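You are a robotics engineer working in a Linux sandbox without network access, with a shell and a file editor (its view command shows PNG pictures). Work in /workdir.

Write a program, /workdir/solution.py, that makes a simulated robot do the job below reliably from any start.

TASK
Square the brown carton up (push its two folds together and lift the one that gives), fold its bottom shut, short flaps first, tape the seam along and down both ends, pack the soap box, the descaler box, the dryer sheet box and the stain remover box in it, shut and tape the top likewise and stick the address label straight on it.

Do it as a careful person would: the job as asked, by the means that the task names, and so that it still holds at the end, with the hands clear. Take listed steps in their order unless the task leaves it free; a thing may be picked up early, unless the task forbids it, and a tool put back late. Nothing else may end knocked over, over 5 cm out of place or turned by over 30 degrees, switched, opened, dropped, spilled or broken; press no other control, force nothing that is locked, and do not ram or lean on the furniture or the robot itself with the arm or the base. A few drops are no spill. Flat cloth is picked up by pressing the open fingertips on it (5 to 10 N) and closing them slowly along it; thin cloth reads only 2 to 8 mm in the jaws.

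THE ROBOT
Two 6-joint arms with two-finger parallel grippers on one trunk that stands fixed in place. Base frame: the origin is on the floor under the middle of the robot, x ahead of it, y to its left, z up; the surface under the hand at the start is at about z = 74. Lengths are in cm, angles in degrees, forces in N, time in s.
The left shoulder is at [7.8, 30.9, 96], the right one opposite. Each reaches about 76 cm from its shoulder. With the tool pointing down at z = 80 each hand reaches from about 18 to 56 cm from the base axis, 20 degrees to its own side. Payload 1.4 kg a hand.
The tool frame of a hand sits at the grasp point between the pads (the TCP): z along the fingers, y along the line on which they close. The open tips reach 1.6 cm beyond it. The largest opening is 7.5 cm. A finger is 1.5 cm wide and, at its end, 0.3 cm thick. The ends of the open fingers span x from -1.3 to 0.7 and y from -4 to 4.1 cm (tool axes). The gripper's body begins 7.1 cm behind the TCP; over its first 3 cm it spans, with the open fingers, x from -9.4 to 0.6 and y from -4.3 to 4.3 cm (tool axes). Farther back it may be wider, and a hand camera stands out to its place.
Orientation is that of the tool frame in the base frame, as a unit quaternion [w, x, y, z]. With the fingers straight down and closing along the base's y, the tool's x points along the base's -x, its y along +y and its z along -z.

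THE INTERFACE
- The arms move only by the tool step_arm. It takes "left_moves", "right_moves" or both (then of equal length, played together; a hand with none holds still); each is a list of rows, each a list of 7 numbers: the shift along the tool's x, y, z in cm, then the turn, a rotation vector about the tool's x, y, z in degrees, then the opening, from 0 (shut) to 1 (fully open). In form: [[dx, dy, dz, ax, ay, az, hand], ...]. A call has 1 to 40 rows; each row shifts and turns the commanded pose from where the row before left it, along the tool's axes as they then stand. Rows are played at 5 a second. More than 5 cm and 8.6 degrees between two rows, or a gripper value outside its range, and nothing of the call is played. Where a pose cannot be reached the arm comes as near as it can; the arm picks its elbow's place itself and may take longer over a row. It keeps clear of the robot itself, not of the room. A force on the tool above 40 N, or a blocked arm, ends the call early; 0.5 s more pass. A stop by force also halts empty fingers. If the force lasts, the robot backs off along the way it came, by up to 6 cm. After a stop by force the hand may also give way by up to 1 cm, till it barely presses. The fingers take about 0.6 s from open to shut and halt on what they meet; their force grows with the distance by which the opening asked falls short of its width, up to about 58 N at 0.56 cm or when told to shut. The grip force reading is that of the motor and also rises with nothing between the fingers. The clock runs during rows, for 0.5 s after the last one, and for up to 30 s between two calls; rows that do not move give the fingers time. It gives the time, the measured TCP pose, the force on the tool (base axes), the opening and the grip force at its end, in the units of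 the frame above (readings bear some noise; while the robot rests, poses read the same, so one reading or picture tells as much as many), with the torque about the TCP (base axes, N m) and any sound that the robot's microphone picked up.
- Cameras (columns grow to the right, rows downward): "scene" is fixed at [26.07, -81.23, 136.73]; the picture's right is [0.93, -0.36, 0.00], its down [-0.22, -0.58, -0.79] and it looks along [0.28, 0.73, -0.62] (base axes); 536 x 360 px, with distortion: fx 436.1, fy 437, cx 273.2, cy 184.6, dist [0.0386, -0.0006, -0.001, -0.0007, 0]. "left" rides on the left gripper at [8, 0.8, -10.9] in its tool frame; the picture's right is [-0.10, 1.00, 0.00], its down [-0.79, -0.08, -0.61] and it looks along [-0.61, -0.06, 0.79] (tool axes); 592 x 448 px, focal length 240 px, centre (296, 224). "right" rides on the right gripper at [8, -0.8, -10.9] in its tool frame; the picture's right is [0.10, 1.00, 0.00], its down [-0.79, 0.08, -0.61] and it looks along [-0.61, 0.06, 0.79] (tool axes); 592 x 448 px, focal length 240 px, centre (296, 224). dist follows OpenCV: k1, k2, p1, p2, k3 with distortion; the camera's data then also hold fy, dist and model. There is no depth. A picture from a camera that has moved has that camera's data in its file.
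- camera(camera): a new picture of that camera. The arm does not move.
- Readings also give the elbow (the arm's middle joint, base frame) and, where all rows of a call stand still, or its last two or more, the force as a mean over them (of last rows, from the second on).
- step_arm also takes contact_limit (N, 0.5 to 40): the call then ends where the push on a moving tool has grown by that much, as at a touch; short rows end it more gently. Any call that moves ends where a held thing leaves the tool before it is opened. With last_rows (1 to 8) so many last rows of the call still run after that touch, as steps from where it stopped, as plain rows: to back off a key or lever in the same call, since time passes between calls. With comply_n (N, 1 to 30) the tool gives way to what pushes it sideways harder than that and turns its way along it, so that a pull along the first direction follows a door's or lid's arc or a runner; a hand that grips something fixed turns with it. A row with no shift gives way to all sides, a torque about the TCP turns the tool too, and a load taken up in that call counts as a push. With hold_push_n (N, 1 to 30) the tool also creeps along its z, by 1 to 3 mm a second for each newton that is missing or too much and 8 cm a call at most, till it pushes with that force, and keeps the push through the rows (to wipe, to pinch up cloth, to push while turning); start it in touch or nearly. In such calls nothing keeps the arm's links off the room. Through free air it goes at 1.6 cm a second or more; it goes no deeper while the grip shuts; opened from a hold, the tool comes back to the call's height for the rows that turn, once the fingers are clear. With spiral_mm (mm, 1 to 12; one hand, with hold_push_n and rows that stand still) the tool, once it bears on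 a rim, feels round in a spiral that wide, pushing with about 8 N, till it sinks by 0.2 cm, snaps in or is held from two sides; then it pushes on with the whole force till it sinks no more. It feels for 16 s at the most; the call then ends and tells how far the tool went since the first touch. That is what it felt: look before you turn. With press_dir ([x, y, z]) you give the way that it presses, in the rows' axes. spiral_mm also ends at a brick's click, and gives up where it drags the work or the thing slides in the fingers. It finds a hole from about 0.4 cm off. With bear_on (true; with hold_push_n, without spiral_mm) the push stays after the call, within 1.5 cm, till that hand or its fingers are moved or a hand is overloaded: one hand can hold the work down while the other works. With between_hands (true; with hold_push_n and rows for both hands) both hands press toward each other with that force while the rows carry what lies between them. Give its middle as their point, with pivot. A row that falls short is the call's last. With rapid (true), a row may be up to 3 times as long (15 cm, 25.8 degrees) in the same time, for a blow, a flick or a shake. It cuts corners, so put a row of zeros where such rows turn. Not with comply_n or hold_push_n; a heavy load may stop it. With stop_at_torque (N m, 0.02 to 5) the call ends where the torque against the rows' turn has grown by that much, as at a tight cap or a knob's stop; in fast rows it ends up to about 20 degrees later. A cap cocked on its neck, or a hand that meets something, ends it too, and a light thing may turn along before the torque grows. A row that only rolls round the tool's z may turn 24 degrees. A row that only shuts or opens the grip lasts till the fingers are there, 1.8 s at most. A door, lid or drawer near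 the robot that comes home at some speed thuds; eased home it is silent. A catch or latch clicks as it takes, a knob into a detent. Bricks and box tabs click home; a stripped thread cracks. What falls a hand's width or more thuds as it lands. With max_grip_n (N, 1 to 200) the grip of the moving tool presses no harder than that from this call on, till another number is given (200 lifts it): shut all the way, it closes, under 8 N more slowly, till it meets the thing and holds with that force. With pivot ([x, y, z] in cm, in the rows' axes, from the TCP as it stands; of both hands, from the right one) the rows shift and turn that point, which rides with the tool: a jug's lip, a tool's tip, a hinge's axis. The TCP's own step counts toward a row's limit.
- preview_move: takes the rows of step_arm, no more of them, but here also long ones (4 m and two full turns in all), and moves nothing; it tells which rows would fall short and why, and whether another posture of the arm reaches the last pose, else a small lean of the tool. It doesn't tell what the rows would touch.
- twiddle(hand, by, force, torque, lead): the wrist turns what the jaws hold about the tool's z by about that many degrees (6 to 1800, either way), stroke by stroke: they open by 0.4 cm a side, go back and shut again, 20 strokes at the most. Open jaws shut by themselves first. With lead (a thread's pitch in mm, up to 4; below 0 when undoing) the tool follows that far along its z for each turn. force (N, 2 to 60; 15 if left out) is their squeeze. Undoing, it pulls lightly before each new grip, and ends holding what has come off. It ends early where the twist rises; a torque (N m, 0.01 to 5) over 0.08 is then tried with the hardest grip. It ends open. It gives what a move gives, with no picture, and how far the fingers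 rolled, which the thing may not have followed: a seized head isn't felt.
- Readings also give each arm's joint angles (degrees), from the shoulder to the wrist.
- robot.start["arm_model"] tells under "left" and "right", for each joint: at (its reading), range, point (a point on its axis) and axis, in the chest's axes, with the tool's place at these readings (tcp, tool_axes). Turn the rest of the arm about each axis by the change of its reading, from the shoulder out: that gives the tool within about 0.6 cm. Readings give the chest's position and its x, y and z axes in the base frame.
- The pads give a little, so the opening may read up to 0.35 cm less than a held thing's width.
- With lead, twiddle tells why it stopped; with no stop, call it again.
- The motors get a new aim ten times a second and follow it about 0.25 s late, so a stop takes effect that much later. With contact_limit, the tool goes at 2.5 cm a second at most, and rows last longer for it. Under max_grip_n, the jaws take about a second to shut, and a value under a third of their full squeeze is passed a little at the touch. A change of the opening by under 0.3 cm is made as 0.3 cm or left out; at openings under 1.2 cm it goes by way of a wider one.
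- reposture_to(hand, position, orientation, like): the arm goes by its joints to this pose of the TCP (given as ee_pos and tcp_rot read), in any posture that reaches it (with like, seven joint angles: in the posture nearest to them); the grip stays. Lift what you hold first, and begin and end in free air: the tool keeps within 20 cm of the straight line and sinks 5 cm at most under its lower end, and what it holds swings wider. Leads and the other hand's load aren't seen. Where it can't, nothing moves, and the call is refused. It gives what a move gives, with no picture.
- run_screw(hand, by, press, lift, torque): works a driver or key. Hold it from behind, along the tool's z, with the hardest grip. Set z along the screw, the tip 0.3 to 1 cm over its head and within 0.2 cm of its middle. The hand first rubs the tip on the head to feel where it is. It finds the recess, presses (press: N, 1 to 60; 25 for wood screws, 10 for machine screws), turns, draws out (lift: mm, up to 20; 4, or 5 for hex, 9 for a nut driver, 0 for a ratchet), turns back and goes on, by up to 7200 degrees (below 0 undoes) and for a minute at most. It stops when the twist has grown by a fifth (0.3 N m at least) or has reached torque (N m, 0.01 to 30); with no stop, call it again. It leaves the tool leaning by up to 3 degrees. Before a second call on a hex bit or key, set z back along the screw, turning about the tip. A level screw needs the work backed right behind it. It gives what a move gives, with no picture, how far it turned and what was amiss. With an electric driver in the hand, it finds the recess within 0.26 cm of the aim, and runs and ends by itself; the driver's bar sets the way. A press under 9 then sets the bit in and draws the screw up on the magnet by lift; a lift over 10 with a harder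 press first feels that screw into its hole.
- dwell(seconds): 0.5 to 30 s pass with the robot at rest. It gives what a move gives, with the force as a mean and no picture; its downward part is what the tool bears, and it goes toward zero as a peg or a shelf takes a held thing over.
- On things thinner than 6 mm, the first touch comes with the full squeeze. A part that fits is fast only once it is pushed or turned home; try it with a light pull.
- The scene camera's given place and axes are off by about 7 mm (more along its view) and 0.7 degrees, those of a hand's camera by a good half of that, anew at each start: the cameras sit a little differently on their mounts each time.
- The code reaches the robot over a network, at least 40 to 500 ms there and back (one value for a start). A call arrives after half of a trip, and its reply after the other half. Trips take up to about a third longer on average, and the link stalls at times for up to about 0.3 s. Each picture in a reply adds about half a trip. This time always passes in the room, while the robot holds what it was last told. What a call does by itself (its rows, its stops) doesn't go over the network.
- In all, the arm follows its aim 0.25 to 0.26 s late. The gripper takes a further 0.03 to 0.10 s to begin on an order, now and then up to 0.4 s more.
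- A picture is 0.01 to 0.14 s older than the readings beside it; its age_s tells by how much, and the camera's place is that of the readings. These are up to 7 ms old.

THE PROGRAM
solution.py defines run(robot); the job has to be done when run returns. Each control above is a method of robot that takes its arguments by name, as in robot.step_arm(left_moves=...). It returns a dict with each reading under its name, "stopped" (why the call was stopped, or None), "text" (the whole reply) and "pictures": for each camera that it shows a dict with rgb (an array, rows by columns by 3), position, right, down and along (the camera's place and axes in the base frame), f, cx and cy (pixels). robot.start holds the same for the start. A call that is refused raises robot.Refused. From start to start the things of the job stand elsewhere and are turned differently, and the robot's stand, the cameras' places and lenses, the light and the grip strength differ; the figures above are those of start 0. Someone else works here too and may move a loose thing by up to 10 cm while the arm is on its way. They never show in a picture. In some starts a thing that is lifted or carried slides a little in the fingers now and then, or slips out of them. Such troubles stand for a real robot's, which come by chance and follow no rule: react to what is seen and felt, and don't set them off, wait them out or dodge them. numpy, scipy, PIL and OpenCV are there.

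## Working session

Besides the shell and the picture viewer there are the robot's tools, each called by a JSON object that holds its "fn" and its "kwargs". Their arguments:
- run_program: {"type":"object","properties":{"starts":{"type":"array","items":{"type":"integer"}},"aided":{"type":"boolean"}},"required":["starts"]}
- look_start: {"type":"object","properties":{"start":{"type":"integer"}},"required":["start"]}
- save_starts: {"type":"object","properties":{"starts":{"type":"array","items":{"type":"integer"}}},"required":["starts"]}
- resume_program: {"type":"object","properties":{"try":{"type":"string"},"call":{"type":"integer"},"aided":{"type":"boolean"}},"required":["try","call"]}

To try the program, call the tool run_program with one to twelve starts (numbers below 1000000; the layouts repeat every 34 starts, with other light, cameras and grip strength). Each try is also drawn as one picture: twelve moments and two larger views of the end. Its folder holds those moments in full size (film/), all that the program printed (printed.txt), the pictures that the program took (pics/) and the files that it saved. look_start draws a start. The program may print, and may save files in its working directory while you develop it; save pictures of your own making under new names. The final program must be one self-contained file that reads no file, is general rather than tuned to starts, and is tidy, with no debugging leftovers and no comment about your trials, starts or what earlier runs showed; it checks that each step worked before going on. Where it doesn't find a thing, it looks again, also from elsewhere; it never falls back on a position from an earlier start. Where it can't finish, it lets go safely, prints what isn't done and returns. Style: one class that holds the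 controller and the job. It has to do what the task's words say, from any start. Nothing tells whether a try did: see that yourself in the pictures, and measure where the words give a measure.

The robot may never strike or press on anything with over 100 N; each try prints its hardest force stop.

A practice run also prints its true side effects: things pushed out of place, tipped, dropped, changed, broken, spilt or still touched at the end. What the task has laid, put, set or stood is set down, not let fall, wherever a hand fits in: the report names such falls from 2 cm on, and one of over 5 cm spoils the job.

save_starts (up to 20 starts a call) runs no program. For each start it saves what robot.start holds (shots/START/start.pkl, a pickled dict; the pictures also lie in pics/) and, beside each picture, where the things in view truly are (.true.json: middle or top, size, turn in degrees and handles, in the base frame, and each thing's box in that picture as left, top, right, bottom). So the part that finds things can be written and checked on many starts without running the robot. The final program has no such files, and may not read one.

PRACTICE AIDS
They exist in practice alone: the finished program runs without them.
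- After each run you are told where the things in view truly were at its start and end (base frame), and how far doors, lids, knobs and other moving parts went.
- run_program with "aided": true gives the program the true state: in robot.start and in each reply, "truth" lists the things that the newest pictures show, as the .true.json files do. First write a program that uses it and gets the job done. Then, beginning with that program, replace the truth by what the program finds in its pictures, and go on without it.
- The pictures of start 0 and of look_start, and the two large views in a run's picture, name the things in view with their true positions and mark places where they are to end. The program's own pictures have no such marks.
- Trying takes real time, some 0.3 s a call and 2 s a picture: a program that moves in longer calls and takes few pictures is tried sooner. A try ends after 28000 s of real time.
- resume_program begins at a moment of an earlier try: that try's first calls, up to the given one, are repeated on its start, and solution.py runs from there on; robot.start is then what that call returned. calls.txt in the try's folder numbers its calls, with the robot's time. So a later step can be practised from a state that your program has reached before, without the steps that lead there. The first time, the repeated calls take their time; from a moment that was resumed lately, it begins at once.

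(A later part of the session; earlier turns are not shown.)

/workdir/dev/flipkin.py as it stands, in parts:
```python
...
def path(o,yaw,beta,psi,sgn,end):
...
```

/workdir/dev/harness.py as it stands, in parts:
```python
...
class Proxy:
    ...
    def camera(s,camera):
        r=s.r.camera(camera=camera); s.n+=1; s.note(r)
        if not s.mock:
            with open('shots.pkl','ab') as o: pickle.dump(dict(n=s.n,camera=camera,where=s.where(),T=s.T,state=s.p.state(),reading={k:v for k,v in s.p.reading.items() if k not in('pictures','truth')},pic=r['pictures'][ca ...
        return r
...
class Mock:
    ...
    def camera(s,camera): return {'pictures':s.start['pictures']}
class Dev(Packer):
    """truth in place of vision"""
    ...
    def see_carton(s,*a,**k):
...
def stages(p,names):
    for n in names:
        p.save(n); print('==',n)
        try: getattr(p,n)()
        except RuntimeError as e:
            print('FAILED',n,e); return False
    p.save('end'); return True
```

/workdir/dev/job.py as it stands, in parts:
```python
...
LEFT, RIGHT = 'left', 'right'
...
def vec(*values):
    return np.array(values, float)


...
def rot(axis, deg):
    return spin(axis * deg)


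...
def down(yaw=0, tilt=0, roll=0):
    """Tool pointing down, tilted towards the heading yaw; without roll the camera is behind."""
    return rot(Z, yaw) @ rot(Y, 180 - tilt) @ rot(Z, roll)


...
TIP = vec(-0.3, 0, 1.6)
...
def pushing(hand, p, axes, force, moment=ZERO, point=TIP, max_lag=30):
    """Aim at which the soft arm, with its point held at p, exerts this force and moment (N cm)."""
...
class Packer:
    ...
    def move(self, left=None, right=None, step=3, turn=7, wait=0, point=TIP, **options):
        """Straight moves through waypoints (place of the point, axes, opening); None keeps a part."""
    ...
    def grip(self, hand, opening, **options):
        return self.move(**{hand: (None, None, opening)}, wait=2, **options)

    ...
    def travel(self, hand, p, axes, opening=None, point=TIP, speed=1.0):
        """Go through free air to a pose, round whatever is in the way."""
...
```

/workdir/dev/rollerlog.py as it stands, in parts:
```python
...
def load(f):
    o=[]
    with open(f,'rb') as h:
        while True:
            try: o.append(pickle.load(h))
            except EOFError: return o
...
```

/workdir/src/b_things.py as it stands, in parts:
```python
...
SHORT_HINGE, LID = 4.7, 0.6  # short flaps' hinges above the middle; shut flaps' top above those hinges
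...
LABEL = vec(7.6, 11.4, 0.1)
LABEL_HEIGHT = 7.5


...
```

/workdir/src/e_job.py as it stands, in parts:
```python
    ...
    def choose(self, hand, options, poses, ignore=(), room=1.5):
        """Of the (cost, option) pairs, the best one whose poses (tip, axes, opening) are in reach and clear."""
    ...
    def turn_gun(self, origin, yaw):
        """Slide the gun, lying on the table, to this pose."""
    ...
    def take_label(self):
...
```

```bash
cd /workdir; sed -n 340,680p src/e_job.py
```

```text
        weight = Z * GUN_WEIGHT * borne
        return pushing(RIGHT, roller, axes, force + weight, np.cross(gun_axes @ (GUN_MASS_CENTRE - ROLLER), weight), self.roller)

    def take_gun(self):
        origin, yaw = self.gun
        for turn in range(0, 70, 3):
            frame = rot(Z, yaw + turn)
            place = origin + (rot(Z, yaw) - frame) @ GUN_MIDDLE
            axes = frame @ GUN_GRIP[1]
            if inverse(RIGHT, place + frame @ GUN_GRIP[0] - axes @ TIP, axes)[1] > (12 if turn else 5):
                break
        if turn:
            self.turn_gun(place, yaw + turn)
        self.grasp_gun(GUN_GRIP)
        self.held_gun = GUN_GRIP[1].T
        self.roller = self.held_gun @ (ROLLER - GUN_GRIP[0]) + TIP
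        frame = rot(Z, self.gun[1])
        lying = self.gun[0] + frame @ ROLLER
        self.move(right=[self.gun_aim(lying + Z * z, frame) for z in (2, 12)], point=self.roller, step=2)
        del self.obstacles['gun']
        self.load[RIGHT] = np.column_stack([(GUN_BALLS[:, :3] - ROLLER) @ self.held_gun.T + self.roller, GUN_BALLS[:, 3]])

    def put_gun_down(self):
        frame = rot(Z, self.gun[1])
        lying = self.gun[0] + frame @ ROLLER
        self.travel(RIGHT, *self.gun_aim(lying + 12 * Z, frame), point=self.roller, speed=0.7)
        self.move(right=self.gun_aim(lying + 2 * Z, frame), point=self.roller, step=2)
        self.move(right=[self.gun_aim(lying + 0.5 * Z, frame), self.gun_aim(lying, frame, borne=0)], point=self.roller, step=0.5, wait=2)
        self.load[RIGHT] = np.zeros((0, 4))
        self.set_gun(*self.gun)
        self.release_gun()

    def roll(self, *way):
        """Lead the roller through (u, w, lean, push along u, push down), making good what the tape holds back."""
        for u, w, lean, along, onto in way:
            goal, push = self.at(u, 0, LID + w), self.axes[:, 0] * along - Z * onto
            free = np.eye(3) - np.outer(push, push) / max(push @ push, 1e-9)
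            self.drag = free @ self.drag
            for attempt in range(3):
                aim = self.gun_aim(goal + self.drag, working_gun(heading(self.axes[:, 0]), lean), push)
                self.move(right=aim, point=self.roller, step=0.8, wait=1)
                error = free @ (goal - self.tip(RIGHT, self.roller))
                self.drag = np.clip(self.drag + 0.7 * error, -3, 3)
                if norm(error) < 0.6:
                    break

    def tape_seam(self):
        """Roll tape up the right end, along the seam and down the left end."""
        self.take_gun()
        wall, self.drag = HALF_LONG + 1.45, ZERO
        self.travel(RIGHT, *self.gun_aim(self.at(-wall - 5, 0, -4), working_gun(heading(self.axes[:, 0]), 10)),
                    point=self.roller, speed=0.7)
        across = self.axes @ down(180, 42)
        self.travel(LEFT, self.at(8, 0, 10), across, 1)
        self.move(left=[(self.at(6, 0, 6.6), None), (self.at(6, 0, 3.6), None),
                        (*pushing(LEFT, self.at(6, 0, 0.9), across, -15 * Z - 3 * self.axes[:, 0], max_lag=11), 0.4)], step=1, wait=2)
        self.set_carton(upper=SHUT)
        self.see_carton()
        self.roll((-wall - 1, -4.5, 10, 0, 0), (-wall, -4.5, 10, 5.5, 0), (-wall, -3, 14, 5.5, 0), (-wall, -1.5, 18, 5.5, 0), (-wall, -1, 20, 1, 0),
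                  (-wall, 2.2, 25, 0, 0), (-9.8, 2.2, 25, 0, 0), (-9.8, 1.3, 25, 0, 4), (-7.5, 1.3, 25, 0, 6), (-5, 1.3, 25, 0, 6))
        self.move(left=[(self.at(6, 0, 1.2), across), (self.at(9, 0, 2.4), None), (self.at(17, -2, 3.5), None, 0)], step=2)
        beside = self.axes @ down(132, 60, -60)
        self.travel(LEFT, self.at(7, -5.6, 4), beside)
        self.move(left=[(self.at(7, -5.6, 1.5), None), pushing(LEFT, self.at(7, -5.6, 0.8), beside, -12 * Z, max_lag=11)], step=1, wait=1)
        self.roll((-1, 1.3, 36, 0, 6), (3, 1.3, 44, 0, 6), (7, 1.3, 48, 0, 6), (10, 1.3, 48, 0, 5),
                  (wall + 0.7, 1, 48, 0, 0), (wall + 0.7, -1.2, 48, 0, 0),
                  (wall, -1.2, 48, -5.5, 0), (wall, -2.5, 48, -5.5, 0), (wall, -3.8, 48, -5.5, 0), (wall, -5, 48, -5.5, 0))
        self.drag = ZERO
        self.roll((wall, -5, 48, -1, 0), (wall + 2, -5, 48, 0, 0), (wall + 10, -4, 42, 0, 0), (wall + 7, 2, 40, 0, 0), (wall - 2, 5, 35, 0, 0))
        self.move(left=[(self.at(7, -5.6, 2.6), beside), (self.at(12, -10, 6), None)])
        self.put_gun_down()

    # ------------------------------------------------------------------ turning over

    def carry(self, way):
        """Take the carton between the fingertips, by its short walls, and lead it through the states
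        (middle between the tips, yaw, turn of the hands about that line, squeeze, push down)."""
        sides, tools, fix = {LEFT: 1, RIGHT: -1}, {}, {LEFT: ZERO, RIGHT: ZERO}

        def place(hand, middle, yaw, out=0):
            return middle + rot(Z, yaw) @ X * sides[hand] * (HALF_LONG + 0.7 + out) + Z * max(0, 1.5 * (out - 1.5))

        def hold(hand, tool, middle, yaw, turn, squeeze=0, weight=0, out=0):
            p, axes = place(hand, middle, yaw, out), rot(Z, yaw) @ rot(X, turn) @ tool
            if squeeze:
                p, axes = pushing(hand, p, axes, -rot(Z, yaw) @ X * sides[hand] * squeeze - Z * weight / 2, max_lag=12)
            return p + fix[hand] * bool(squeeze), axes, 0

        def go(*states, wait=0):
            self.move(**{hand: [hold(hand, tools[hand], *state) for state in states] for hand in sides}, step=1, turn=4, wait=wait)
            middle, yaw = states[-1][:2]
            for hand in sides:
                error = place(hand, middle, yaw) - self.tip(hand)
                fix[hand] = np.clip(fix[hand] + 0.5 * rot(Z, yaw) @ (error @ rot(Z, yaw) * vec(0, 1, 1)), -2, 2)

        first, last = (*way[0][:3], 0, 0), (*way[-1][:3], 0, 0)
        for hand, side in sides.items():
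            options = [(0.05 * abs(lean - 42) + 0.03 * abs(ahead) + 0.02 * abs(roll),
                        rot(Y, side * lean) @ rot(X, -ahead) @ down(-90, 0, roll))
                       for lean in (42, 34, 50, 58) for ahead in (0, 15, -15, 30, 45, 60) for roll in (0, -25, 25, -50, 50)]
            tests = [(*first, 4), (*last, 4)] + way[::-1]
            tools[hand] = self.choose(hand, options, lambda tool: (hold(hand, tool, *state) for state in tests),
                                      ignore=('carton', 'arm'), room=2.5)
            if tools[hand] is None:
                raise RuntimeError(f'the {hand} hand cannot reach the side of the carton')
        for hand in sides:
            self.travel(hand, *hold(hand, tools[hand], *first, 4))
        go((*first, 1.5), first, (*first[:3], 2), wait=1)
        for state in way:
            go(state, wait=1)
        go(last, (*last, 1.5), (*last, 4))

    def shift(self, place, yaw, height):
        """Set the carton down at another place and heading, holding it at this height."""
        start, end, start_yaw = vec(*self.centre[:2], TABLE + height), vec(*place, TABLE + height), heading(self.axes[:, 0])
        way = [(start + (end - start) * t + Z * lift, start_yaw + (yaw - start_yaw) * t, 0, 6)
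               for t, lift in ((0, 0), (0.05, 0.7), (0.5, 0.7), (1, 0.7), (1, 0))]
        self.carry(way)
        self.set_carton(vec(*place, self.centre[2]), rot(Z, yaw - start_yaw) @ self.axes)
        self.see_carton()

    def quarter_turn(self, arm):
        """Turn the carton away from the robot, held at its centre of mass, which lies at arm from its far edge."""
        yaw, landed = heading(self.axes[:, 0]), rot(Y, 90) @ arm
        start = self.centre + 1.1 * self.axes[:, 2]
        start[2] = TABLE + arm[2]
        edge = vec(self.spot[0] + 2 - landed[0], self.spot[1], TABLE)
        way = [(start, yaw, -54, 4), (start, yaw, -54, 7)]
        for angle in (0, 20, 40, 60, 75, 90):
            ray = rot(Y, angle) @ arm
            middle = edge + vec(max(ray[0], (rot(Y, 60) @ arm)[0]), 0, ray[2] + 1.2 * (angle < 70))
            way.append((middle, FOLD_YAW, min(1.2 * angle, 72) - 54, 7, 2 * (angle > 70)))
        self.carry(way)
        return middle

    def turn_over(self):
        """Turn the carton twice by a quarter, so that its open end is up."""
        high, wide = 11.5, HALF_SHORT + 0.2
        self.shift((self.spot[0] - 2, self.spot[1]), FOLD_YAW, high)
        middle = self.quarter_turn(vec(-wide, 0, high))
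        self.set_carton(middle + 1.1 * X, rot(Z, FOLD_YAW) @ rot(X, -90), upper=OPEN, lower=SHUT)
        self.see_carton()
        middle = self.quarter_turn(vec(high - 2 * HALF_HIGH - FLAP - 0.2, 0, wide))
        self.set_carton(middle - 1.1 * Z, rot(Z, FOLD_YAW))
        self.see_carton()

    # ------------------------------------------------------------------ the boxes

    def set_box(self, name, place, yaw, size=None):
        if size is not None:
            self.sizes[name] = size
        self.obstacles[name] = (vec(*place[:2], TABLE + self.sizes[name][2] / 2), rot(Z, yaw), self.sizes[name] / 2)

    def box_grips(self, packing):
        """Ways to take a box: (cost, (tip's place along the box, tilt, its heading, misalignment, lean across))."""
        if packing:
            return [(0, (-2.3, -23, turn, 0, 0)) for turn in (0, 180)]
        return [(0.03 * abs(tilt - 10) + 0.3 * abs(along) + 0.004 * skew**2 + 0.008 * lean**2, (along, tilt, turn, skew, lean))
                for along in (0.5, -1.5, 2) for tilt in (10, 25, 40, 53) for turn in (0, 180)
                for skew in (0, 15, -15, 30, -30) for lean in (0, 12, -12, 24, -24)]

    def box_poses(self, name, centre, frame, grip):
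        """Tip poses above and at a box, and the box's pose in the hand once the jaws have aligned it."""
        along, tilt, turn, skew, lean = grip
        _, width, height = self.sizes[name]
        held = frame @ rot(Z, turn + skew) @ rot(X, lean)
        axes = held @ down(0, tilt)
        rise = max(1.6, height - 2, 0.6 + 0.03 * tilt) + 0.02 * abs(lean)
        tip = centre + frame @ rot(Z, turn) @ X * along + Z * (rise - height / 2)
        opening = min(1, (width + 2.2 + 0.06 * (abs(skew) + abs(lean))) / 7.5)
        back = Z * 7 if tilt < 30 else Z * 5 - 4 * axes[:, 2]
        return [(tip + back, axes, opening), (tip, axes, opening)], (axes.T @ (centre - tip) * vec(1, 0, 1), axes.T @ held)

    def plan_grasp(self, hand, name, packing=False, pose=None):
        centre, frame = pose or self.obstacles[name][:2]
        return self.choose(hand, self.box_grips(packing), lambda grip: self.box_poses(name, centre, frame, grip)[0][::-1],
                           ignore=(name, 'arm'), room=0.6)

    def take_box(self, hand, name, packing=False):
        """Grasp and lift a box. Returns its pose in the hand, or None if that did not work."""
        for look in range(3):
            grip = self.plan_grasp(hand, name, packing)
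            if grip is None:
                return None
            planned = self.obstacles[name][0]
            above, _ = self.box_poses(name, *self.obstacles[name][:2], grip)[0]
            self.travel(hand, above[0] + 3 * Z, *above[1:])
            self.see_box(hand, name)
            if norm(self.obstacles[name][0] - planned) < 2:
                break
        grip = self.plan_grasp(hand, name, packing) or grip
        (above, at), (offset, turn) = self.box_poses(name, *self.obstacles[name][:2], grip)
        self.move(**{hand: [above, at]}, step=1.5, wait=1)
        self.grip(hand, 0, max_grip_n=BOX_GRIP)
        self.move(**{hand: (at[0] + 8 * Z, None)}, step=2)
        if abs(self.gap(hand) - self.sizes[name][1]) > 0.7:
            if self.reading[hand + '_gripper_force'] > 4 and self.gap(hand) > 1:
                self.move(**{hand: (at[0], None)}, step=2)
            self.grip(hand, 1)
            self.move(**{hand: above[:2]}, step=2)
            return None
        del self.obstacles[name]
        self.load[hand] = np.array([[*(TIP + offset + turn[:, 0] * side * 2), 3.2] for side in (-1, 1)])
        return offset, turn

    def drop_pose(self, held, centre, frame, opening=0):
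        axes = frame @ held[1].T
        return centre - axes @ held[0], axes, opening

    def let_go(self, hand, name, spare):
        self.load[hand] = np.zeros((0, 4))
        self.move(**{hand: (None, None, (self.sizes[name][1] + spare) / 7.5)}, wait=3)

    def move_box(self, hand, name, places):
        """Take a box to the best of the (cost, (x, y, yaw)) places that is free."""
        held = self.take_box(hand, name)
        if held is None:
            return False
        height, opening = TABLE + self.sizes[name][2] / 2 + 0.3, min(1, (self.sizes[name][1] + 2) / 7.5)

        def poses(place):
            return [self.drop_pose(held, vec(*place[:2], height + rise), rot(Z, place[2]), opening) for rise in (0, 7)]

        place = self.choose(hand, [(cost, (x, y, yaw + turn)) for cost, (x, y, yaw) in places for turn in (0, 180)],
                            poses, ignore=('table', 'arm'), room=1)
        if place is None:
            raise RuntimeError(f'there is no free place for the {name}')
        at, above = poses(place)
        self.travel(hand, *above[:2])
        self.move(**{hand: at[:2]}, step=1.5, wait=1)
        self.let_go(hand, name, 2)
        self.set_box(name, place, place[2])
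        self.move(**{hand: (above[0] + 2 * Z, None)}, step=2)
        return True

    def handover_places(self, name):
        """Places beside the carton from which the right hand can take a box for packing."""
        places = []
        for x in np.arange(self.table_edge + 6, 47, 3):
            for y in np.arange(-4, 9, 3):
                for yaw in (-30, -45, -15):
                    pose = (vec(x, y, TABLE + self.sizes[name][2] / 2), rot(Z, yaw))
                    if self.plan_grasp(RIGHT, name, True, pose):
                        places.append((self.chosen_cost + 0.05 * abs(y), (x, y, yaw)))
        return places

    def put_in(self, name, held, end, side):
        """Lower a box into one quarter of the carton, the hand leaning towards the carton's middle."""
        _, width, height = self.sizes[name]
        along = self.axes @ rot(Z, 90 + 90 * end)

        def pose(u, v, rise, lean):
            frame = along @ rot(X, -lean * side * end)
            corner = self.centre + self.axes @ vec(u * end, v * side, 0)
            corner[2] = TABLE + FLOOR + rise
            return self.drop_pose(held, corner + frame @ vec(0, -side * end * width / 2, height / 2), frame)[:2]

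        edge, lean = (0.2, 2) if side > 0 else (1.4, 20)
        way = [pose(3.2, -width / 2, 18.5, -14 * side), pose(3.2, 0.8 * (side > 0) - width / 2, 8, -3 * side), pose(5.1, edge, 5, lean), pose(5.1, edge, 0.4, lean)]
        self.travel(RIGHT, *way[0])
        self.move(right=way[1:], step=1.2, turn=5, wait=1)
        self.let_go(RIGHT, name, 0.9)
        self.move(right=way[-2::-1], step=1.5, turn=5)

    def pack(self):
        slots = dict(zip(BOXES, [(1, -1), (1, 1), (-1, -1), (-1, 1)]))
        for attempt in range(30):
            waiting = [name for name in BOXES if name in self.obstacles]
            if not waiting:
                return
            ready = [name for name in waiting if self.obstacles[name][0][1] < 11
                     and self.plan_grasp(RIGHT, name, True) and self.chosen_cost < 3]
            hand, name = (RIGHT, ready[0]) if ready else (LEFT, waiting[0])
            self.park(OTHER[hand])
            try:
                if not ready:
                    self.move_box(LEFT, name, self.handover_places(name))
                elif held := self.take_box(RIGHT, name, packing=True):
                    self.put_in(name, held, *slots[name])
            except RuntimeError:
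                if self.gap(hand) > 3:
                    raise
                self.load[hand] = np.zeros((0, 4))
                self.grip(hand, 1)
                self.find_box(name)
        raise RuntimeError('not all boxes could be packed')

    def park(self, hand):
        p, axes = PARKED[hand]
        if norm(self.tip(hand) - p) > 3:
            self.travel(hand, p, axes, 1)

    def pinch_far_flap(self):
        p, axes = self.at(-5, -7.5, 4), self.axes @ down(0, 33)
        self.travel(RIGHT, p - 6 * axes[:, 2], self.axes @ rot(X, -12) @ down(0, 33), 0.7)
        self.move(right=(p, axes), step=1.5, wait=1)
        self.grip(RIGHT, 0, max_grip_n=200)
        if not 0.15 < self.gap(RIGHT) < 0.6:
            raise RuntimeError('the far flap was missed')
        self.set_carton(vec(self.spot[0], self.spot[1] + 4, self.centre[2]), rot(Z, FOLD_YAW), 0)
        self.drag_by_flap(RIGHT, self.at(-5, -7.5, 4), self.axes @ down(0, 33))

    def drag_by_flap(self, hand, p, axes):
        """Bring a pinched flap, and the carton with it, to this pose and leave it unloaded."""
        aim = p
        for attempt in range(3):
            self.move(**{hand: (aim, axes)}, step=1, turn=3, wait=1)
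            error = (p - self.tip(hand)) * vec(1, 1, 0)
            if norm(error) < 0.4:
                break
            aim = aim + error
        self.move(**{hand: (p - 0.5 * self.axes[:, 1], axes)}, step=1, wait=1)

    # ------------------------------------------------------------------ the label

    def take_label(self):
        centre, yaw = self.label
        frame, laid = rot(Z, yaw), self.axes @ rot(Z, 180)
        edge = centre - frame @ X * (LABEL[1] / 2 - 1.6)
        goal = self.at(LABEL[1] / 2 - 1.6, 2.6, LID + 1)
        options = [(0.1 * abs(pitch - 25) + 0.05 * abs(swing), rot(Y, pitch) @ rot(Z, swing) @ down(0, 90, roll))
                   for pitch in (25, 32, 40, 50) for swing in (0, 20, -20, 40, -40) for roll in (90, -90)]

        def poses(tool):
            return [(edge, frame @ tool, 0.45), (edge - 4 * (frame @ tool)[:, 2], frame @ tool, 0.45), (goal, laid @ tool, 0)]

        self.label_tool = self.choose(LEFT, options, poses, ignore=('feeder', 'carton', 'arm'))
        at, before, _ = poses(self.label_tool)
        self.travel(LEFT, *before)
        self.robot.camera(camera='left')
        self.move(left=at, step=1, wait=1)
        self.grip(LEFT, 0, max_grip_n=200)
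        self.robot.camera(camera='left')
        self.move(left=[(edge + frame @ vec(-1, 0, 1), None)], step=1, wait=1)
        self.robot.camera(camera='scene')
        self.move(left=[(edge + frame @ vec(-4, 0, 3), None)], step=1, wait=1)
        self.robot.camera(camera='scene')
        self.move(left=[(edge + frame @ vec(-9, 0, 8), None)], step=1, wait=1)
        self.robot.camera(camera='scene')
        self.robot.camera(camera='left')
```

```bash
cd /workdir; cat dev/harness.py; cat dev/out.sh dev/build.py dev/mock.py dev/viz.py
```

```text
"""Development harness: logging, checkpoints, truth in place of vision, mock robot."""
import sys,os,pickle,glob,time,traceback,inspect
sys.path.insert(0,'/workdir/dev')
import job
from job import *
np.set_printoptions(precision=1,suppress=True,linewidth=220)
SKIP=('robot','reading','T','random')
def carton_truth(T,lastn=None):
    M={'':(0,-7.6,0),'back wall':(0,7.6,0),'left wall':(10.65,0,0),'right wall':(-10.65,0,0)}
    for e,k in(('bottom',-1),('top',1)):
        M.update({f'front {e} flap':(0,-7.5,5.05*k),f'back {e} flap':(0,7.5,5.05*k),f'left {e} flap':(10.6,0,4.7*k),f'right {e} flap':(-10.6,0,4.7*k)})
    ns=[t['n'] for n,t in T.items() if n.startswith('brown carton') and 'inside' not in n]
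    ok=[k for k in ns if ns.count(k)>=4]
    if not ok: return None
    nn=max(ok); a,b=[],[]
    for k,m in M.items():
        t=T.get(('brown carton '+k).strip())
        if t and t['n']>=nn: a.append(m); b.append(t['pivot'] if 'flap' in k else t['centre'])
    a,b=np.array(a),np.array(b); sh0=0
    for k,f in(('left wall',1),('right wall',1),('back wall',-1)):
        t=T.get('brown carton '+k)
        if t and t['n']>=nn: sh0=np.radians(t['now']-90)*f
    def model(sh): q=a.copy(); q[:,0]+=a[:,1]*np.sin(sh); q[:,1]*=np.cos(sh); return q
    q=model(sh0); R0=Rotation.align_vectors(b-b.mean(0),q-q.mean(0))[0]
    res=lambda x:np.r_[(x[3:6]+Rotation.from_rotvec(x[:3]).apply(model(x[6]))-b).ravel(),(x[6]-sh0)*(30 if sh0 else .05)]
    x=least_squares(res,np.r_[R0.as_rotvec(),b.mean(0),sh0]).x; R=Rotation.from_rotvec(x[:3]).as_matrix()
    fl={''.join(w[0] if w!='bottom' else 'B' for w in n.split()[2:-1]):t['now'] for n,t in sorted(T.items()) if t['n']>=nn and n.endswith('flap')}
    return x[3:6],R,-np.degrees(x[6]),fl,nn
def flat_truth(T):
    """centre and heading of u (to the left) of the flat carton"""
    M={'':(0,7.5),'back wall':(0,-7.5),'left wall':(0,10.5),'right wall':(0,-10.5)}
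    for e,k in(('bottom',-1),('top',1)):
        M.update({f'front {e} flap':(8.9*k,7.5),f'back {e} flap':(8.9*k,-7.5),f'left {e} flap':(8.5*k,10.5),f'right {e} flap':(8.5*k,-10.5)})
    a,b=[],[]
    for k,m in M.items():
        t=T.get(('brown carton '+k).strip())
        if t: a.append(complex(*m)); b.append(complex(*t['centre'][:2]))
    a,b=np.array(a),np.array(b); r=((b-b.mean())*np.conj(a-a.mean())).sum(); r/=abs(r); c=b.mean()-r*a.mean()
    return vec(c.real,c.imag,TABLE+0.5),np.degrees(np.angle(r))+90
class Proxy:
    def __init__(s,robot,n=0):
        s.r=robot; s.n=n; s.start=robot.start; s.T={}; s.Refused=robot.Refused; s.note(robot.start); s.mock=type(robot).__name__=='Mock'; s.t0=time.time()
    def note(s,r):
        for t in r.get('truth',[]): s.T[t['name']]=dict(t,n=s.n)
    def carton(s):
        c=carton_truth(s.T)
        if c is None or c[4]!=s.n: return ''
        p,R,sk,fl,_=c
        return f' C{p} y{heading(R[:,0]):.0f} uz{np.degrees(np.arcsin(R[2,0])):.0f} w{heading((np.cross(R[:,0],Z)@R[:,2],R[2,2])):.0f} sk{sk:.0f} '+' '.join(f'{k}{v:.0f}' for k,v in fl.items() if abs(v)>2.5 and not 88.5<v<91.5)
    def where(s):
        return '/'.join(f'{f.function}:{f.lineno}' for f in inspect.stack(0)[2:] if f.filename.endswith('job.py') and f.function not in('play','move','run','<lambda>','work'))[:60]
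    def camera(s,camera):
        r=s.r.camera(camera=camera); s.n+=1; s.note(r)
        if not s.mock:
            with open('shots.pkl','ab') as o: pickle.dump(dict(n=s.n,camera=camera,where=s.where(),T=s.T,state=s.p.state(),reading={k:v for k,v in s.p.reading.items() if k not in('pictures','truth')},pic=r['pictures'][camera]),o)
        return r
    def step_arm(s,**kw):
        p=s.p; warn=''; aim=dict(p.aim)
        for h in OTHER:
            P,R,g=aim[h]
            for row in kw.get(h+'_moves',[]): P,R,g=P+R@row[:3],R@spin(row[3:6]),row[6]
            aim[h]=(P,R,g)
        old_aim=p.aim; p.aim=aim
        try: return s.step2(kw)
        finally: p.aim=old_aim
    def step2(s,kw):
        p=s.p; warn=''
        for h in OTHER:
            if h+'_moves' in kw:
                m=inverse(h,*p.aim[h][:2])
                if m[1]<3: warn+=f' !!{h} margin {m[1]:.0f} {m[0]}'
                if s.mock:
                    c=p.clearance(h,m[0],p.aim[h][2],ignore=list(p.obstacles)+['table'])
                    if c<0:
                        a,ra=p.balls(h,m[0],p.aim[h][2]); b,rb=p.balls(OTHER[h],p.joints(OTHER[h]),p.aim[OTHER[h]][2])
                        D=norm(a[:,None]-b[None])-ra[:,None]-rb; i,j=np.unravel_index(D.argmin(),D.shape)
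                        warn+=f' !!{h} arms {D.min():.1f} ball {i}/{len(a)} {a[i]} vs {j}/{len(b)} trunk {min((box_distance(a,t)-ra).min() for t in TRUNK):.1f}'
        r=s.r.step_arm(**kw); s.n+=1; s.note(r); old=p.reading; p.reading=r
        o=f'#{s.n} {s.where()}'
        for h in OTHER:
            if h+'_moves' in kw: o+=f' {h[0].upper()}{p.tip(h)} e{norm(p.pose(h)[0]-p.aim[h][0]):.1f} F{norm(p.force(h)):.0f} g{p.gap(h):.2f}'
        extra={k:v for k,v in r.items() if not k.startswith(('left_','right_','chest')) and k not in('t','text','truth','pictures','arm_model','stops so far') and 'joints allow' not in k and v}
        for l in r['text'].split('\n'):
            if 'leant' in l: warn+=' !!'+l
        if 'label' in o and not s.mock:
            t=s.T['address label']; warn+=f" LAB{'?' if t['n']<s.n else ''}{vec(*t['centre'])} y{t['yaw']:.0f} t{t['tilt']} z{t['foot_top_z']} {t['size']}"
        if not s.mock:
            print(o+s.carton()+warn,str(extra)[:200] if extra else '')
            with open('log.pkl','ab') as f: pickle.dump((s.n,dict(p.aim),{k:v for k,v in r.items() if k!='pictures'}),f)
        elif warn: print(o+warn)
        return r
class Mock:
    mock=True
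    class Refused(Exception): pass
    def __init__(s,n):
        from viz import truth
        s.start=pickle.load(open(f'/workdir/shots/{n%34}/start.pkl','rb')); s.start['truth']=list(truth(n).values()); s.rows=0
    def step_arm(s,**k):
        r={a:b for a,b in s.start.items() if a not in('truth','pictures')}; r['stopped']=None; r['text']=''
        for h in OTHER:
            p,R,g=s.p.aim[h]; q=Rotation.from_matrix(R).as_quat(); r[h+'_ee_pos']=list(p); r[h+'_tcp_rot']=[q[3],*q[:3]]
            for row in k.get(h+'_moves',[]):
                assert norm(row[:3])<=5 and norm(row[3:6])<=8.6,row
        s.rows+=max(len(k.get(h+'_moves',[])) for h in OTHER)
        return r
    def camera(s,camera): return {'pictures':s.start['pictures']}
class Dev(Packer):
    """truth in place of vision"""
    def __init__(s,robot,load=None):
        px=Proxy(robot); px.p=s
        if px.mock: robot.p=s
        Packer.__init__(s,px)
        if load:
            d=pickle.load(open(load,'rb')); px.n=d.pop('n'); T=d.pop('T'); px.T={**T,**{k:dict(v,n=px.n) for k,v in px.T.items()}} if not px.mock else T
            r=d.pop('reading'); s.__dict__.update(d)
            if px.mock or 'left_ee_pos' not in s.reading: s.reading=r
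    def state(s): return {k:v for k,v in s.__dict__.items() if k not in SKIP}
    def save(s,name):
        if s.robot.mock: return
        pickle.dump(dict(s.state(),n=s.robot.n,T=s.robot.T,reading={k:v for k,v in s.reading.items() if k!='pictures'}),open(f'{name}.pkl','wb')); print('CKPT',name,'call',s.robot.n)
    def shoot(s,*cams):
        for c in cams: s.robot.camera(camera=c)
    def see_carton(s,*a,**k):
        if s.robot.mock: return
        if s.pictures: s.shoot('scene')
        p,R,sk,fl,n=carton_truth(s.robot.T)
        if n<s.robot.n-1: print('   stale truth',n)
        for flip in (np.diag([1,1,1]),np.diag([1,-1,-1]),np.diag([-1,-1,1]),np.diag([-1,1,-1])):
            if np.trace(s.axes.T@R@flip)>2: break
        R=R@flip; yaw=heading(R[:,0]); sk=sk*(-flip[0,0]*flip[1,1])
        print('   saw carton off',p-s.centre,'yaw %.1f skew %.1f->%.1f'%(yaw-heading(s.axes[:,0]),s.skew,sk))
        s.set_carton(p,rot(Z,yaw-heading(s.axes[:,0]))@s.axes,sk)
    pictures=False
    def see_gun(s,*a,**k):
        if s.robot.mock: return
        s.shoot('right'); t=s.robot.T.get('red tape gun')
        if t and t['n']==s.robot.n:
            print('   saw gun off',vec(*t['handles'][0])-s.gun[0],t['yaw']-s.gun[1]); s.set_gun(t['handles'][0],t['yaw'])
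    def see_box(s,hand,name):
        if s.robot.mock: return
        s.shoot(hand); t=s.robot.T.get(name)
        if t['n']<s.robot.n: print('   stale box',t['n'])
        else:
            print('   saw',name,'off',vec(*t['centre'])-s.obstacles[name][0],'%.0f'%wrap(t['yaw']-heading(s.obstacles[name][1][:,0]),180)); s.true_box(name)
    def true_box(s,name):
        t=s.robot.T[name]; b=BOXES[name]; high=t['foot_top_z'][1]-t['foot_top_z'][0]
        s.set_box(name,t['centre'],t['yaw'],min((b,b[[0,2,1]],b[[1,2,0]]),key=lambda z:abs(z[2]-high)))
    def find_box(s,name):
        s.shoot('scene'); s.true_box(name); print('   found',name,s.robot.T[name])
    def survey(s):
        T=s.robot.T
        for n in BOXES: s.set_box(n,T[n]['centre'],T[n]['yaw'])
        t=T['address label']; s.label=(vec(*t['centre']),t['yaw']+90)
        f=rot(Z,t['yaw']+90); s.obstacles['feeder']=(vec(*t['centre'][:2],TABLE+3.75)+f@X*2.6,f,vec(5.9,6,3.75))
    def gap(s,h):
        if not s.robot.mock: return Packer.gap(s,h)
        f=inspect.stack(0)[1].function
        return 2.2 if 'gun' in f else BOXES[inspect.stack(0)[1].frame.f_locals['name']][1] if 'box' in f else 0.3
    def choose(s,hand,options,poses,*a,**k):
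        o=Packer.choose(s,hand,options,poses,*a,**k)
        if inspect.stack(0)[2].function not in('handover_places','<listcomp>','pack') and (s.verbose or s.chosen_cost>4): print('   chose',inspect.stack(0)[1].function,hand,'cost %.1f'%s.chosen_cost,'base',[round(c,2) for c,x in options if x is o])
        return o
    verbose=True
    def far_flap_angle(s): return Packer.far_flap_angle(s)
    def trace(s,t):
        if not s.robot.mock: print('      ',t)
    def fold(s,hand,hinge,inward,tool,end,hold,**k):
        return Packer.fold(s,hand,hinge,inward,tool,end,hold,**k)
def stages(p,names):
    for n in names:
        p.save(n); print('==',n)
        try: getattr(p,n)()
        except RuntimeError as e:
            print('FAILED',n,e); return False
    p.save('end'); return True
#!/bin/bash
# print the log of the newest run (or of the given ones)
cd /workdir/runs; d=${1:-$(ls -d */ | tail -1)}; grep -v '^truly' $d/printed.txt | cut -c1-${2:-230}
import glob,sys
src=''.join(open(f).read() for f in sorted(glob.glob('/workdir/src/*.py')))
open('/workdir/dev/job.py','w').write(src)
import sys,importlib.util,time,os; sys.path.insert(0,'/workdir/dev'); os.chdir('/workdir/tmp')
from harness import Mock
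sp=importlib.util.spec_from_file_location('sol','/workdir/solution.py'); m=importlib.util.module_from_spec(sp); sp.loader.exec_module(m)
for a in sys.argv[1:]:
    t=time.time(); r=Mock(int(a)); print('START',a); m.run(r); print('calls',r.p.robot.n,'rows',r.rows,'cpu %.0f'%(time.time()-t))
import sys; sys.path.insert(0,'/workdir/dev')
from kin import *
import cv2,json,pickle
from mont import mont
def loadpic(f):
    p=json.load(open(f[:-4]+'.json')); p={k:(np.array(v) if isinstance(v,list) else v) for k,v in p.items()}
    p['rgb']=cv2.imread(f)[:,:,::-1].copy(); return p
def proj(p,P):
    P=np.atleast_2d(P)-p['position']
    x,y,z=P@p['right'],P@p['down'],P@p['along']
    z=np.maximum(z,0.5)
    x=x/z;y=y/z
    if 'dist' in p:
        k1,k2,p1,p2,k3=p['dist']; r2=x*x+y*y; f=1+k1*r2+k2*r2*r2
        x,y=x*f+2*p1*x*y+p2*(r2+2*x*x),y*f+p1*(r2+2*y*y)+2*p2*x*y
    return np.stack([p['f']*x+p['cx'],p.get('fy',p['f'])*y+p['cy']],1)
def backz(p,uv,z):
    uv=np.atleast_2d(uv).astype(float)
    d=(uv[:,0:1]-p['cx'])/p['f']*p['right']+(uv[:,1:2]-p['cy'])/p.get('fy',p['f'])*p['down']+p['along']
    return p['position']+d*((z-p['position'][2])/d[:,2:3])
def truth(s):
    T={}
    for c in ['scene','right','left']:
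        for t in json.load(open(f'/workdir/shots/{s%34}/pics/000_{c}.true.json'))['things']: T[t['name']]=t
    return T
def boxedges(c,size,R):
    S=[np.array(c)+R@(np.array(size)/2*A(i,j,k)) for i in(-1,1) for j in (-1,1) for k in (-1,1)]
    return [(S[a],S[b]) for a in range(8) for b in range(a) if bin(a^b).count('1')==1]
def draw(p,im,edges,col=(0,255,0),s=1):
    for a,b in edges:
        P=np.linspace(a,b,8)
        if ((P-p['position'])@p['along']).min()<1: continue
        uv=(proj(p,P)+0.5)*s-0.5
        cv2.polylines(im,[(uv*16).astype(np.int32)],False,col,1,cv2.LINE_AA,4)
def truthedges(T):
    E=[]
    for n,t in T.items():
        if n.endswith(('box','label')): E+=boxedges(t['centre'],t['size'],rot(Z,t['yaw']))
    t=T['brown carton inside'];R=rot(Z,t['yaw']);c=A(*t['top'][:2],74.6)+R@A(7.5,4.45,0)
    E+=boxedges(c,(36,24.8,1.1),R)
    return E
if __name__=='__main__':
    ims=[]
    for s in [0,1,2,3,4,5,6,7,9]:
        p=loadpic(f'/workdir/shots/{s}/pics/000_right.png'); im=p['rgb'][:,:,::-1].copy()
        draw(p,im,truthedges(truth(s))); ims.append(im[60:330])
    mont(ims,3,'/workdir/tmp/m.png',0.9)
```

```bash
cd /workdir; python - <<'E'
s=open('src/e_job.py').read()
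i=s.index("    def take_label(self):")
s=s[:i]+'''    def take_label(self):
        """Pinch the end of the label that stands out of the feeder and peel it off."""
        centre, yaw = self.label
        frame, laid = rot(Z, yaw), self.axes @ rot(Z, 180)
        edge = centre - frame @ X * (LABEL[1] / 2 - 1.6)
        goal = self.at(LABEL[1] / 2 - 1.6, LABEL_SIDE, LID + 1)
        options = [(0.1 * abs(pitch - 25) + 0.05 * abs(swing), rot(Y, pitch) @ rot(Z, swing) @ down(0, 90, roll))
                   for pitch in (25, 32, 40, 50) for swing in (0, 20, -20, 40, -40) for roll in (90, -90)]

        def poses(tool):
            return [(edge, frame @ tool, 0.45), (edge - 4 * (frame @ tool)[:, 2], frame @ tool, 0.45), (goal, laid @ tool, 0)]

        self.label_tool = self.choose(LEFT, options, poses, ignore=('feeder', 'carton', 'arm'))
        at, before, _ = poses(self.label_tool)
        self.travel(LEFT, *before)
        self.move(left=at, step=1, wait=1)
        self.grip(LEFT, 0, max_grip_n=200)
        self.move(left=[(edge + frame @ vec(*step), None) for step in ((-1, 0, 1), (-4, 0, 3), (-9, 0, 10))], step=1)
        self.load[LEFT] = np.array([[*(TIP + self.label_tool.T @ vec(*p)), 3.8] for p in ((3, 0, -1.5), (6, 0, -4.5))])

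    def stick_label(self):
        """Let the label's free end down on the lid, lay the rest and press it on all over."""
        axes, free = self.axes @ rot(Z, 180) @ self.label_tool, LABEL[1] - 1.6

        def held(rise, back=0):
            return self.at(np.sqrt(free**2 - min(rise, 7)**2) - LABEL[1] / 2 + back, LABEL_SIDE, LID + rise), axes

        def dab(u, v, opening):
            tool = self.axes @ down(-20, 35, -20)
            above = (self.at(u, LABEL_SIDE + v, LID + 1.3), tool, opening)
            return [above, (*pushing(RIGHT, self.at(u, LABEL_SIDE + v, LID + 0.1), tool, -7 * Z), opening)] + [(None, None)] * 2 + [above]

        self.travel(RIGHT, self.at(-15, LABEL_SIDE, 8), dab(0, 0, 0)[0][1], 0.5)
        self.travel(LEFT, *held(11))
        self.load[LEFT] = np.zeros((0, 4))
        self.robot.camera(camera='scene')
        self.robot.camera(camera='right')
        self.move(left=[held(rise) for rise in (7, 5.5)], step=1, wait=1)
        self.robot.camera(camera='scene')
        self.move(left=[held(rise) for rise in (4, 2.5)], step=1, wait=1)
        self.robot.camera(camera='scene')
        self.move(left=[held(rise) for rise in (1,)], step=1, wait=1)
        self.robot.camera(camera='scene')
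        self.robot.camera(camera='right')
        self.move(right=[(self.at(-5, LABEL_SIDE, 4), None)] + dab(-4.8, 0, 0.5) + dab(-3.2, 0, 0.5) + dab(-1.6, 0, 0.5)[:-1], step=1)
        self.robot.camera(camera='scene')
        self.move(left=(*held(1.6), 0.2), wait=2)
        self.robot.camera(camera='scene')
        self.move(left=[held(1.6, 3), held(3, 8)], step=1)
        self.robot.camera(camera='scene')
        self.move(left=held(8, 14))
        self.move(right=dab(-1.6, 0, 0.5)[-1:] + [p for u in np.arange(0, 5, 1.6) for p in dab(u, 0, 0.5)], step=1.2)
        self.move(right=(self.at(-12, LABEL_SIDE, 10), None))
        self.robot.camera(camera='scene')
        self.robot.camera(camera='right')

    def return_gun(self):
        self.turn_gun(*self.gun_home)
'''
open('src/e_job.py','w').write(s)
s=open('src/b_things.py').read()
s=s.replace("LABEL_HEIGHT = 7.5\n","LABEL_HEIGHT, LABEL_SIDE = 7.5, 2.6\n")
open('src/b_things.py','w').write(s)
E
python dev/build.py
cat > solution.py <<'E'
import sys; sys.path.insert(0,'/workdir/dev')
from harness import *
def run(robot):
    p=Dev(robot,'/workdir/runs/069_start3/end.pkl'); p.pictures=True
    p.see_carton()
    stages(p,['take_label','stick_label'])
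E
python dev/mock.py 3; python - <<'E'
import pickle
d=pickle.load(open('/workdir/runs/069_start3/end.pkl','rb'))
print(d.keys()); print(d['label'],d['gun'],d['obstacles'].keys())
print(d['T']['address label'])
E
```

```text
START 3
== take_label
   chose take_label left cost 0.0 base [0.0]
== stick_label
FAILED stick_label the right arm has no clear way to [ 48. -34.  92.]
calls 381 rows 44 cpu 0
dict_keys(['aim', 'load', 'obstacles', 'sizes', 'sounds', 'spot', 'pictures', 'centre', 'axes', 'skew', 'upper', 'lower', 'gun', 'held_gun', 'roller', 'drag', 'chosen_cost', 'label', 'table_edge', 'n', 'T', 'reading'])
(array([56.9, 25.5, 81.5]), 0.0) (array([ 42. , -48.4,  76.9]), 42.0) dict_keys(['carton', 'board', 'feeder', 'gun'])
{'name': 'address label', 'centre': [56.9, 25.5, 81.5], 'size': [7.6, 11.4, 0.0], 'yaw': -90.0, 'tilt': 0, 'foot_top_z': [81.4, 81.6], 'n': 377}
```

```bash
cd /workdir; python - <<'E'
s=open('src/e_job.py').read()
old=s[s.index("        def dab(u, v, opening):"):s.index("        self.travel(LEFT, *held(11))")]
new='''        options = [(0.02 * abs(tilt - 30) + 0.01 * abs(yaw + 30), self.axes @ down(yaw, tilt))
                   for tilt in (15, 30, 45) for yaw in range(-120, 1, 30)]
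        tool = self.choose(RIGHT, options, lambda axes: [(self.at(u, LABEL_SIDE, w), axes, 0) for u, w in ((-13, 6), (5, 1))],
                           ignore=('carton', 'arm'))

        def dab(u, v, opening):
            above = (self.at(u, LABEL_SIDE + v, LID + 1.3), tool, opening)
            return [above, (*pushing(RIGHT, self.at(u, LABEL_SIDE + v, LID + 0.1), tool, -7 * Z), opening)] + [(None, None)] * 2 + [above]

        self.travel(RIGHT, self.at(-13, LABEL_SIDE, 6), tool, 0)
'''
s=s.replace(old,new).replace(", 0, 0.5)",", 0, 0)")
open('src/e_job.py','w').write(s)
E
git diff --stat 2>/dev/null; grep -n ", 0, 0)" src/e_job.py | cut -c1-150;  python dev/build.py; python dev/mock.py 3
```

```text
125:        go((0, 1.5, 0), (0, 0, 0), (0, 0, 5), step=1, wait=1)
127:        go((1, 0, 0), (1, 1.5, 0), (1, 6, 0), step=1.5)
233:        if not self.fold(LEFT, at(HALF_LONG, 0, 0), -u, left_tool, 125, lambda a: held):
236:        self.set_carton(skew=0, upper=(69, 0, 0, 0))
249:        if not self.fold(RIGHT, at(-HALF_LONG, 0, 0), u, right_tool, 112, lambda a: (*self.far_flap_grip(0), ZERO)):
398:        self.roll((-wall - 1, -4.5, 10, 0, 0), (-wall, -4.5, 10, 5.5, 0), (-wall, -3, 14, 5.5, 0), (-wall, -1.5, 18, 5.5, 0), (-wall, -1, 20, 1, 0
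399:                  (-wall, 2.2, 25, 0, 0), (-9.8, 2.2, 25, 0, 0), (-9.8, 1.3, 25, 0, 4), (-7.5, 1.3, 25, 0, 6), (-5, 1.3, 25, 0, 6))
405:                  (wall + 0.7, 1, 48, 0, 0), (wall + 0.7, -1.2, 48, 0, 0),
408:        self.roll((wall, -5, 48, -1, 0), (wall + 2, -5, 48, 0, 0), (wall + 10, -4, 42, 0, 0), (wall + 7, 2, 40, 0, 0), (wall - 2, 5, 35, 0, 0))
435:        first, last = (*way[0][:3], 0, 0), (*way[-1][:3], 0, 0)
496:            return [(0, (-2.3, -23, turn, 0, 0)) for turn in (0, 180)]
703:        self.move(right=[(self.at(-5, LABEL_SIDE, 4), None)] + dab(-4.8, 0, 0) + dab(-3.2, 0, 0) + dab(-1.6, 0, 0)[:-1], step=1)
710:        self.move(right=dab(-1.6, 0, 0)[-1:] + [p for u in np.arange(0, 5, 1.6) for p in dab(u, 0, 0)], step=1.2)
START 3
== take_label
   chose take_label left cost 0.0 base [0.0]
== stick_label
   chose stick_label right cost 0.3 base [0.3]
calls 405 rows 213 cpu 1
```

{"fn": "resume_program", "kwargs": {"try": "069_start3", "call": 377, "aided": true}}

```text
start 3: the program ran to its end; ended at 903 s after 29 calls; force stops 0; side effects: none; picture: runs/070_start3/film.png
truly, at the start (base frame, cm): brown carton middle [42.4, -1.5, 74.2], turned -90.0 degrees; soap box middle [29.6, 16.2, 75.6], turned 169.0 degrees; brown carton inside top [37.9, -1.5, 81.8], turned -90.0 degrees; descaler box middle [44.7, 35.2, 76.1], turned 68.0 degrees; dryer sheet box middle [46.5, 22.9, 75.8], turned 116.0 degrees; stain remover box middle [57.9, 13.4, 75.8], turned -13.0 degrees; address label middle [56.9, 25.5, 81.5], turned -90.0 degrees; brown carton back bottom flap middle [33.5, -16.5, 75.1], turned to 0.0 degrees (shut 90.0, open 0.0); brown carton front bottom flap middle [33.5, -1.5, 74.2], turned to 0.0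 degrees (shut 90.0, open 0.0); brown carton left bottom flap middle [33.9, 1.5, 74.8], turned to 0.0 degrees (shut 90.0, open 0.0); brown carton right bottom flap middle [33.9, -19.5, 74.4], turned to -0.0 degrees (shut 90.0, open 0.0); brown carton back wall middle [42.4, -16.5, 75.1], turned to 178.0 degrees (shut 90.0, open 0.0); brown carton left wall middle [42.4, 1.5, 74.8], turned to 2.0 degrees (shut 90.0, open 0.0); brown carton right wall middle [42.4, -19.5, 74.4], turned to 2.0 degrees (shut 90.0, open 0.0); brown carton back top flap middle [51.3, -16.5, 75.1], turned to 0.0 degrees (shut 90.0, open 0.0); brown carton front top flap middle [51.3, -1.5, 74.2], turned to 0.0 degrees (shut 90.0, open 0.0)
truly, at the end (base frame, cm): brown carton middle [47.3, -15.6, 79.2], turned -54.0 degrees; address label middle [39.5, -21.3, 84.5], turned -145.0 degrees; brown carton left top flap middle [36.7, -14.4, 83.9], turned to 89.9 degrees (shut 90.0, open 0.0); brown carton right top flap middle [45.1, -25.3, 83.9], turned to 89.9 degrees (shut 90.0, open 0.0); brown carton left wall middle [34.6, -11.3, 79.2], turned to 92.3 degrees (shut 90.0, open 0.0); brown carton right wall middle [47.2, -28.5, 79.2], turned to 92.3 degrees (shut 90.0, open 0.0); brown carton back top flap middle [37.6, -21.9, 84.3], turned to 90.2 degrees (shut 90.0, open 0.0); brown carton front top flap middle [44.2, -17.8, 84.3], turned to 90.2 degrees (shut 90.0, open 0.0); red tape gun middle [48.1, -41.2, 76.9], turned 41.0 degrees; brown carton back wall middle [34.5, -24.2, 79.2], turned to 87.7 degrees (shut 90.0, open 0.0); carton leaflet middle [78.8, -9.0, 87.3], turned -90.0 degrees
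truly, parts that move: brown carton back bottom flap turns from 90 (shut) to 0 (open) degrees: 0 at the start, 0 to 90.1 on the way, 90 at the end; brown carton front bottom flap turns from 90 (shut) to 0 (open) degrees: 0 at the start, 0 to 90.1 on the way, 90 at the end; brown carton left bottom flap turns from 90 (shut) to 0 (open) degrees: 0 at the start, 0 to 89.8 on the way, 89.7 at the end; brown carton right bottom flap turns from 90 (shut) to 0 (open) degrees: -0 at the start, -0 to 89.8 on the way, 89.7 at the end; brown carton back wall turns from 90 (shut) to 0 (open) degrees: 178 at the start, 87.6 to 178 on the way, 87.7 at the end; brown carton left wall turns from 90 (shut) to 0 (open) degrees: 2 at the start, 2 to 92.4 on the way, 92.3 at the end; brown carton right wall turns from 90 (shut) to 0 (open) degrees: 2 at the start, 2 to 92.4 on the way, 92.3 at the end; brown carton back top flap turns from 90 (shut) to 0 (open) degrees: 0 at the start, 0 to 90.3 on the way, 90.2 at the end
52.7 25.6 82.7] e1.2 F3 g0.01 C[ 41.  -19.9  79.2] y126 uz0 w90 sk-2  LAB[57.  25.5 82.3] y-91 t1 z[81.5, 83.1] [7.6, 11.4, 0.0] 
#382 take_label:968 L[43.9 25.6 91.7] e0.2 F3 g0.01 C[ 41.  -19.9  79.2] y126 uz0 w90 sk-2  LAB[47.3 25.8 88.7] y-92 t38 z[85.3, 92.1] [7.6, 11.4, 0.0] 
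CKPT stick_label call 382
== stick_label
   chose stick_label right cost 0.3 base [0.3]
#383 travel:295/stick_label:987 R[ 46.6 -32.1  89.8] e0.2 F3 g0.00 C[ 41.  -19.9  79.2] y126 uz0 w90 sk-2  LAB[47.2 25.8 88.6] y-92 t40 z[85.2, 92.1] [7.6, 11.4, 0.0] 
#384 travel:295/stick_label:988 L[ 38.2 -20.2  95.6] e0.3 F1 g0.01 C[ 41.  -19.9  79.2] y126 uz0 w90 sk-2  LAB[ 40.6 -22.7  91.9] y-145 t40 z[88.4, 95.4] [7.6, 11.4, 0.0] 
#387 stick_label:992 L[ 37.4 -19.3  90.3] e0.3 F0 g0.01 C[ 41.  -19.9  79.2] y126 uz0 w90 sk-2  LAB[ 40.2 -22.1  87.4] y-145 t32 z[84.5, 90.3] [7.6, 11.4, 0.0] 
#389 stick_label:994 L[ 36.6 -18.3  87.4] e0.4 F1 g0.01 C[ 41.  -19.9  79.2] y126 uz0 w90 sk-2  LAB[ 39.7 -21.4  85.9] y-145 t14 z[84.5, 87.4] [7.6, 11.4, 0.0] 
#391 stick_label:996 L[ 36.5 -18.3  86.3] e0.8 F2 g0.01 C[ 40.9 -19.9  79.2] y126 uz0 w90 sk-2  LAB[ 39.7 -21.4  85.4] y-145 t2 z[84.5, 86.3] [7.6, 11.4, 0.0] 
#394 stick_label:999 R[ 39.4 -23.3  84.9] e2.4 F12 g0.00 C[ 40.9 -19.9  79.2] y126 uz0 w90 sk-2  LAB[ 39.6 -21.5  85.3] y-145 t1 z[84.5, 86.2] [7.6, 11.4, 0.0] 
#395 stick_label:999 R[ 39.4 -23.3  84.9] e2.4 F10 g0.00 C[ 40.9 -19.9  79.2] y126 uz0 w90 sk-2  LAB[ 39.6 -21.5  85.3] y-145 t1 z[84.5, 86.2] [7.6, 11.4, 0.0] 
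#397 stick_label:1001 L[ 36.4 -18.2  86.2] e0.1 F1 g1.53 C[ 40.9 -19.9  79.2] y126 uz0 w90 sk-2  LAB[ 39.5 -21.3  84.9] y-145 t0 z[84.5, 85.3] [7.6, 11.4, 0.0] 
#399 stick_label:1003 L[ 32.  -12.   87.2] e0.3 F1 g1.53 C[ 40.9 -19.9  79.2] y126 uz0 w90 sk-2  LAB[ 39.5 -21.3  84.6] y-145 t0 z[84.5, 84.8] [7.6, 11.4, 0.0] 
#401 stick_label:1005 L[29.9 -9.3 92.5] e0.1 F3 g1.53 C[ 40.9 -19.9  79.2] y126 uz-0 w90 sk-2  LAB[ 39.5 -21.3  84.6] y-145 t0 z[84.5, 84.7] [7.6, 11.4, 0.0] 
#402 stick_label:1006 R[ 36.8 -18.3  86. ] e0.3 F2 g0.00 C[ 40.9 -19.9  79.2] y126 uz-0 w90 sk-2  LAB[ 39.5 -21.3  84.5] y-145 t0 z[84.5, 84.6] [7.6, 11.4, 0.0] 
#403 stick_label:1006 R[ 36.2 -17.6  86. ] e0.3 F3 g0.00 C[ 40.9 -19.9  79.2] y126 uz-0 w90 sk-2  LAB[ 39.5 -21.3  84.5] y-145 t0 z[84.5, 84.5] [7.6, 11.4, 0.0] 
#404 stick_label:1007 R[ 46.1 -31.2  94.1] e0.2 F4 g0.00 C[ 40.9 -19.9  79.2] y126 uz-0 w90 sk-2  LAB[ 39.5 -21.3  84.5] y-145 t0 z[84.5, 84.5] [7.6, 11.4, 0.0] 
CKPT end call 406
```

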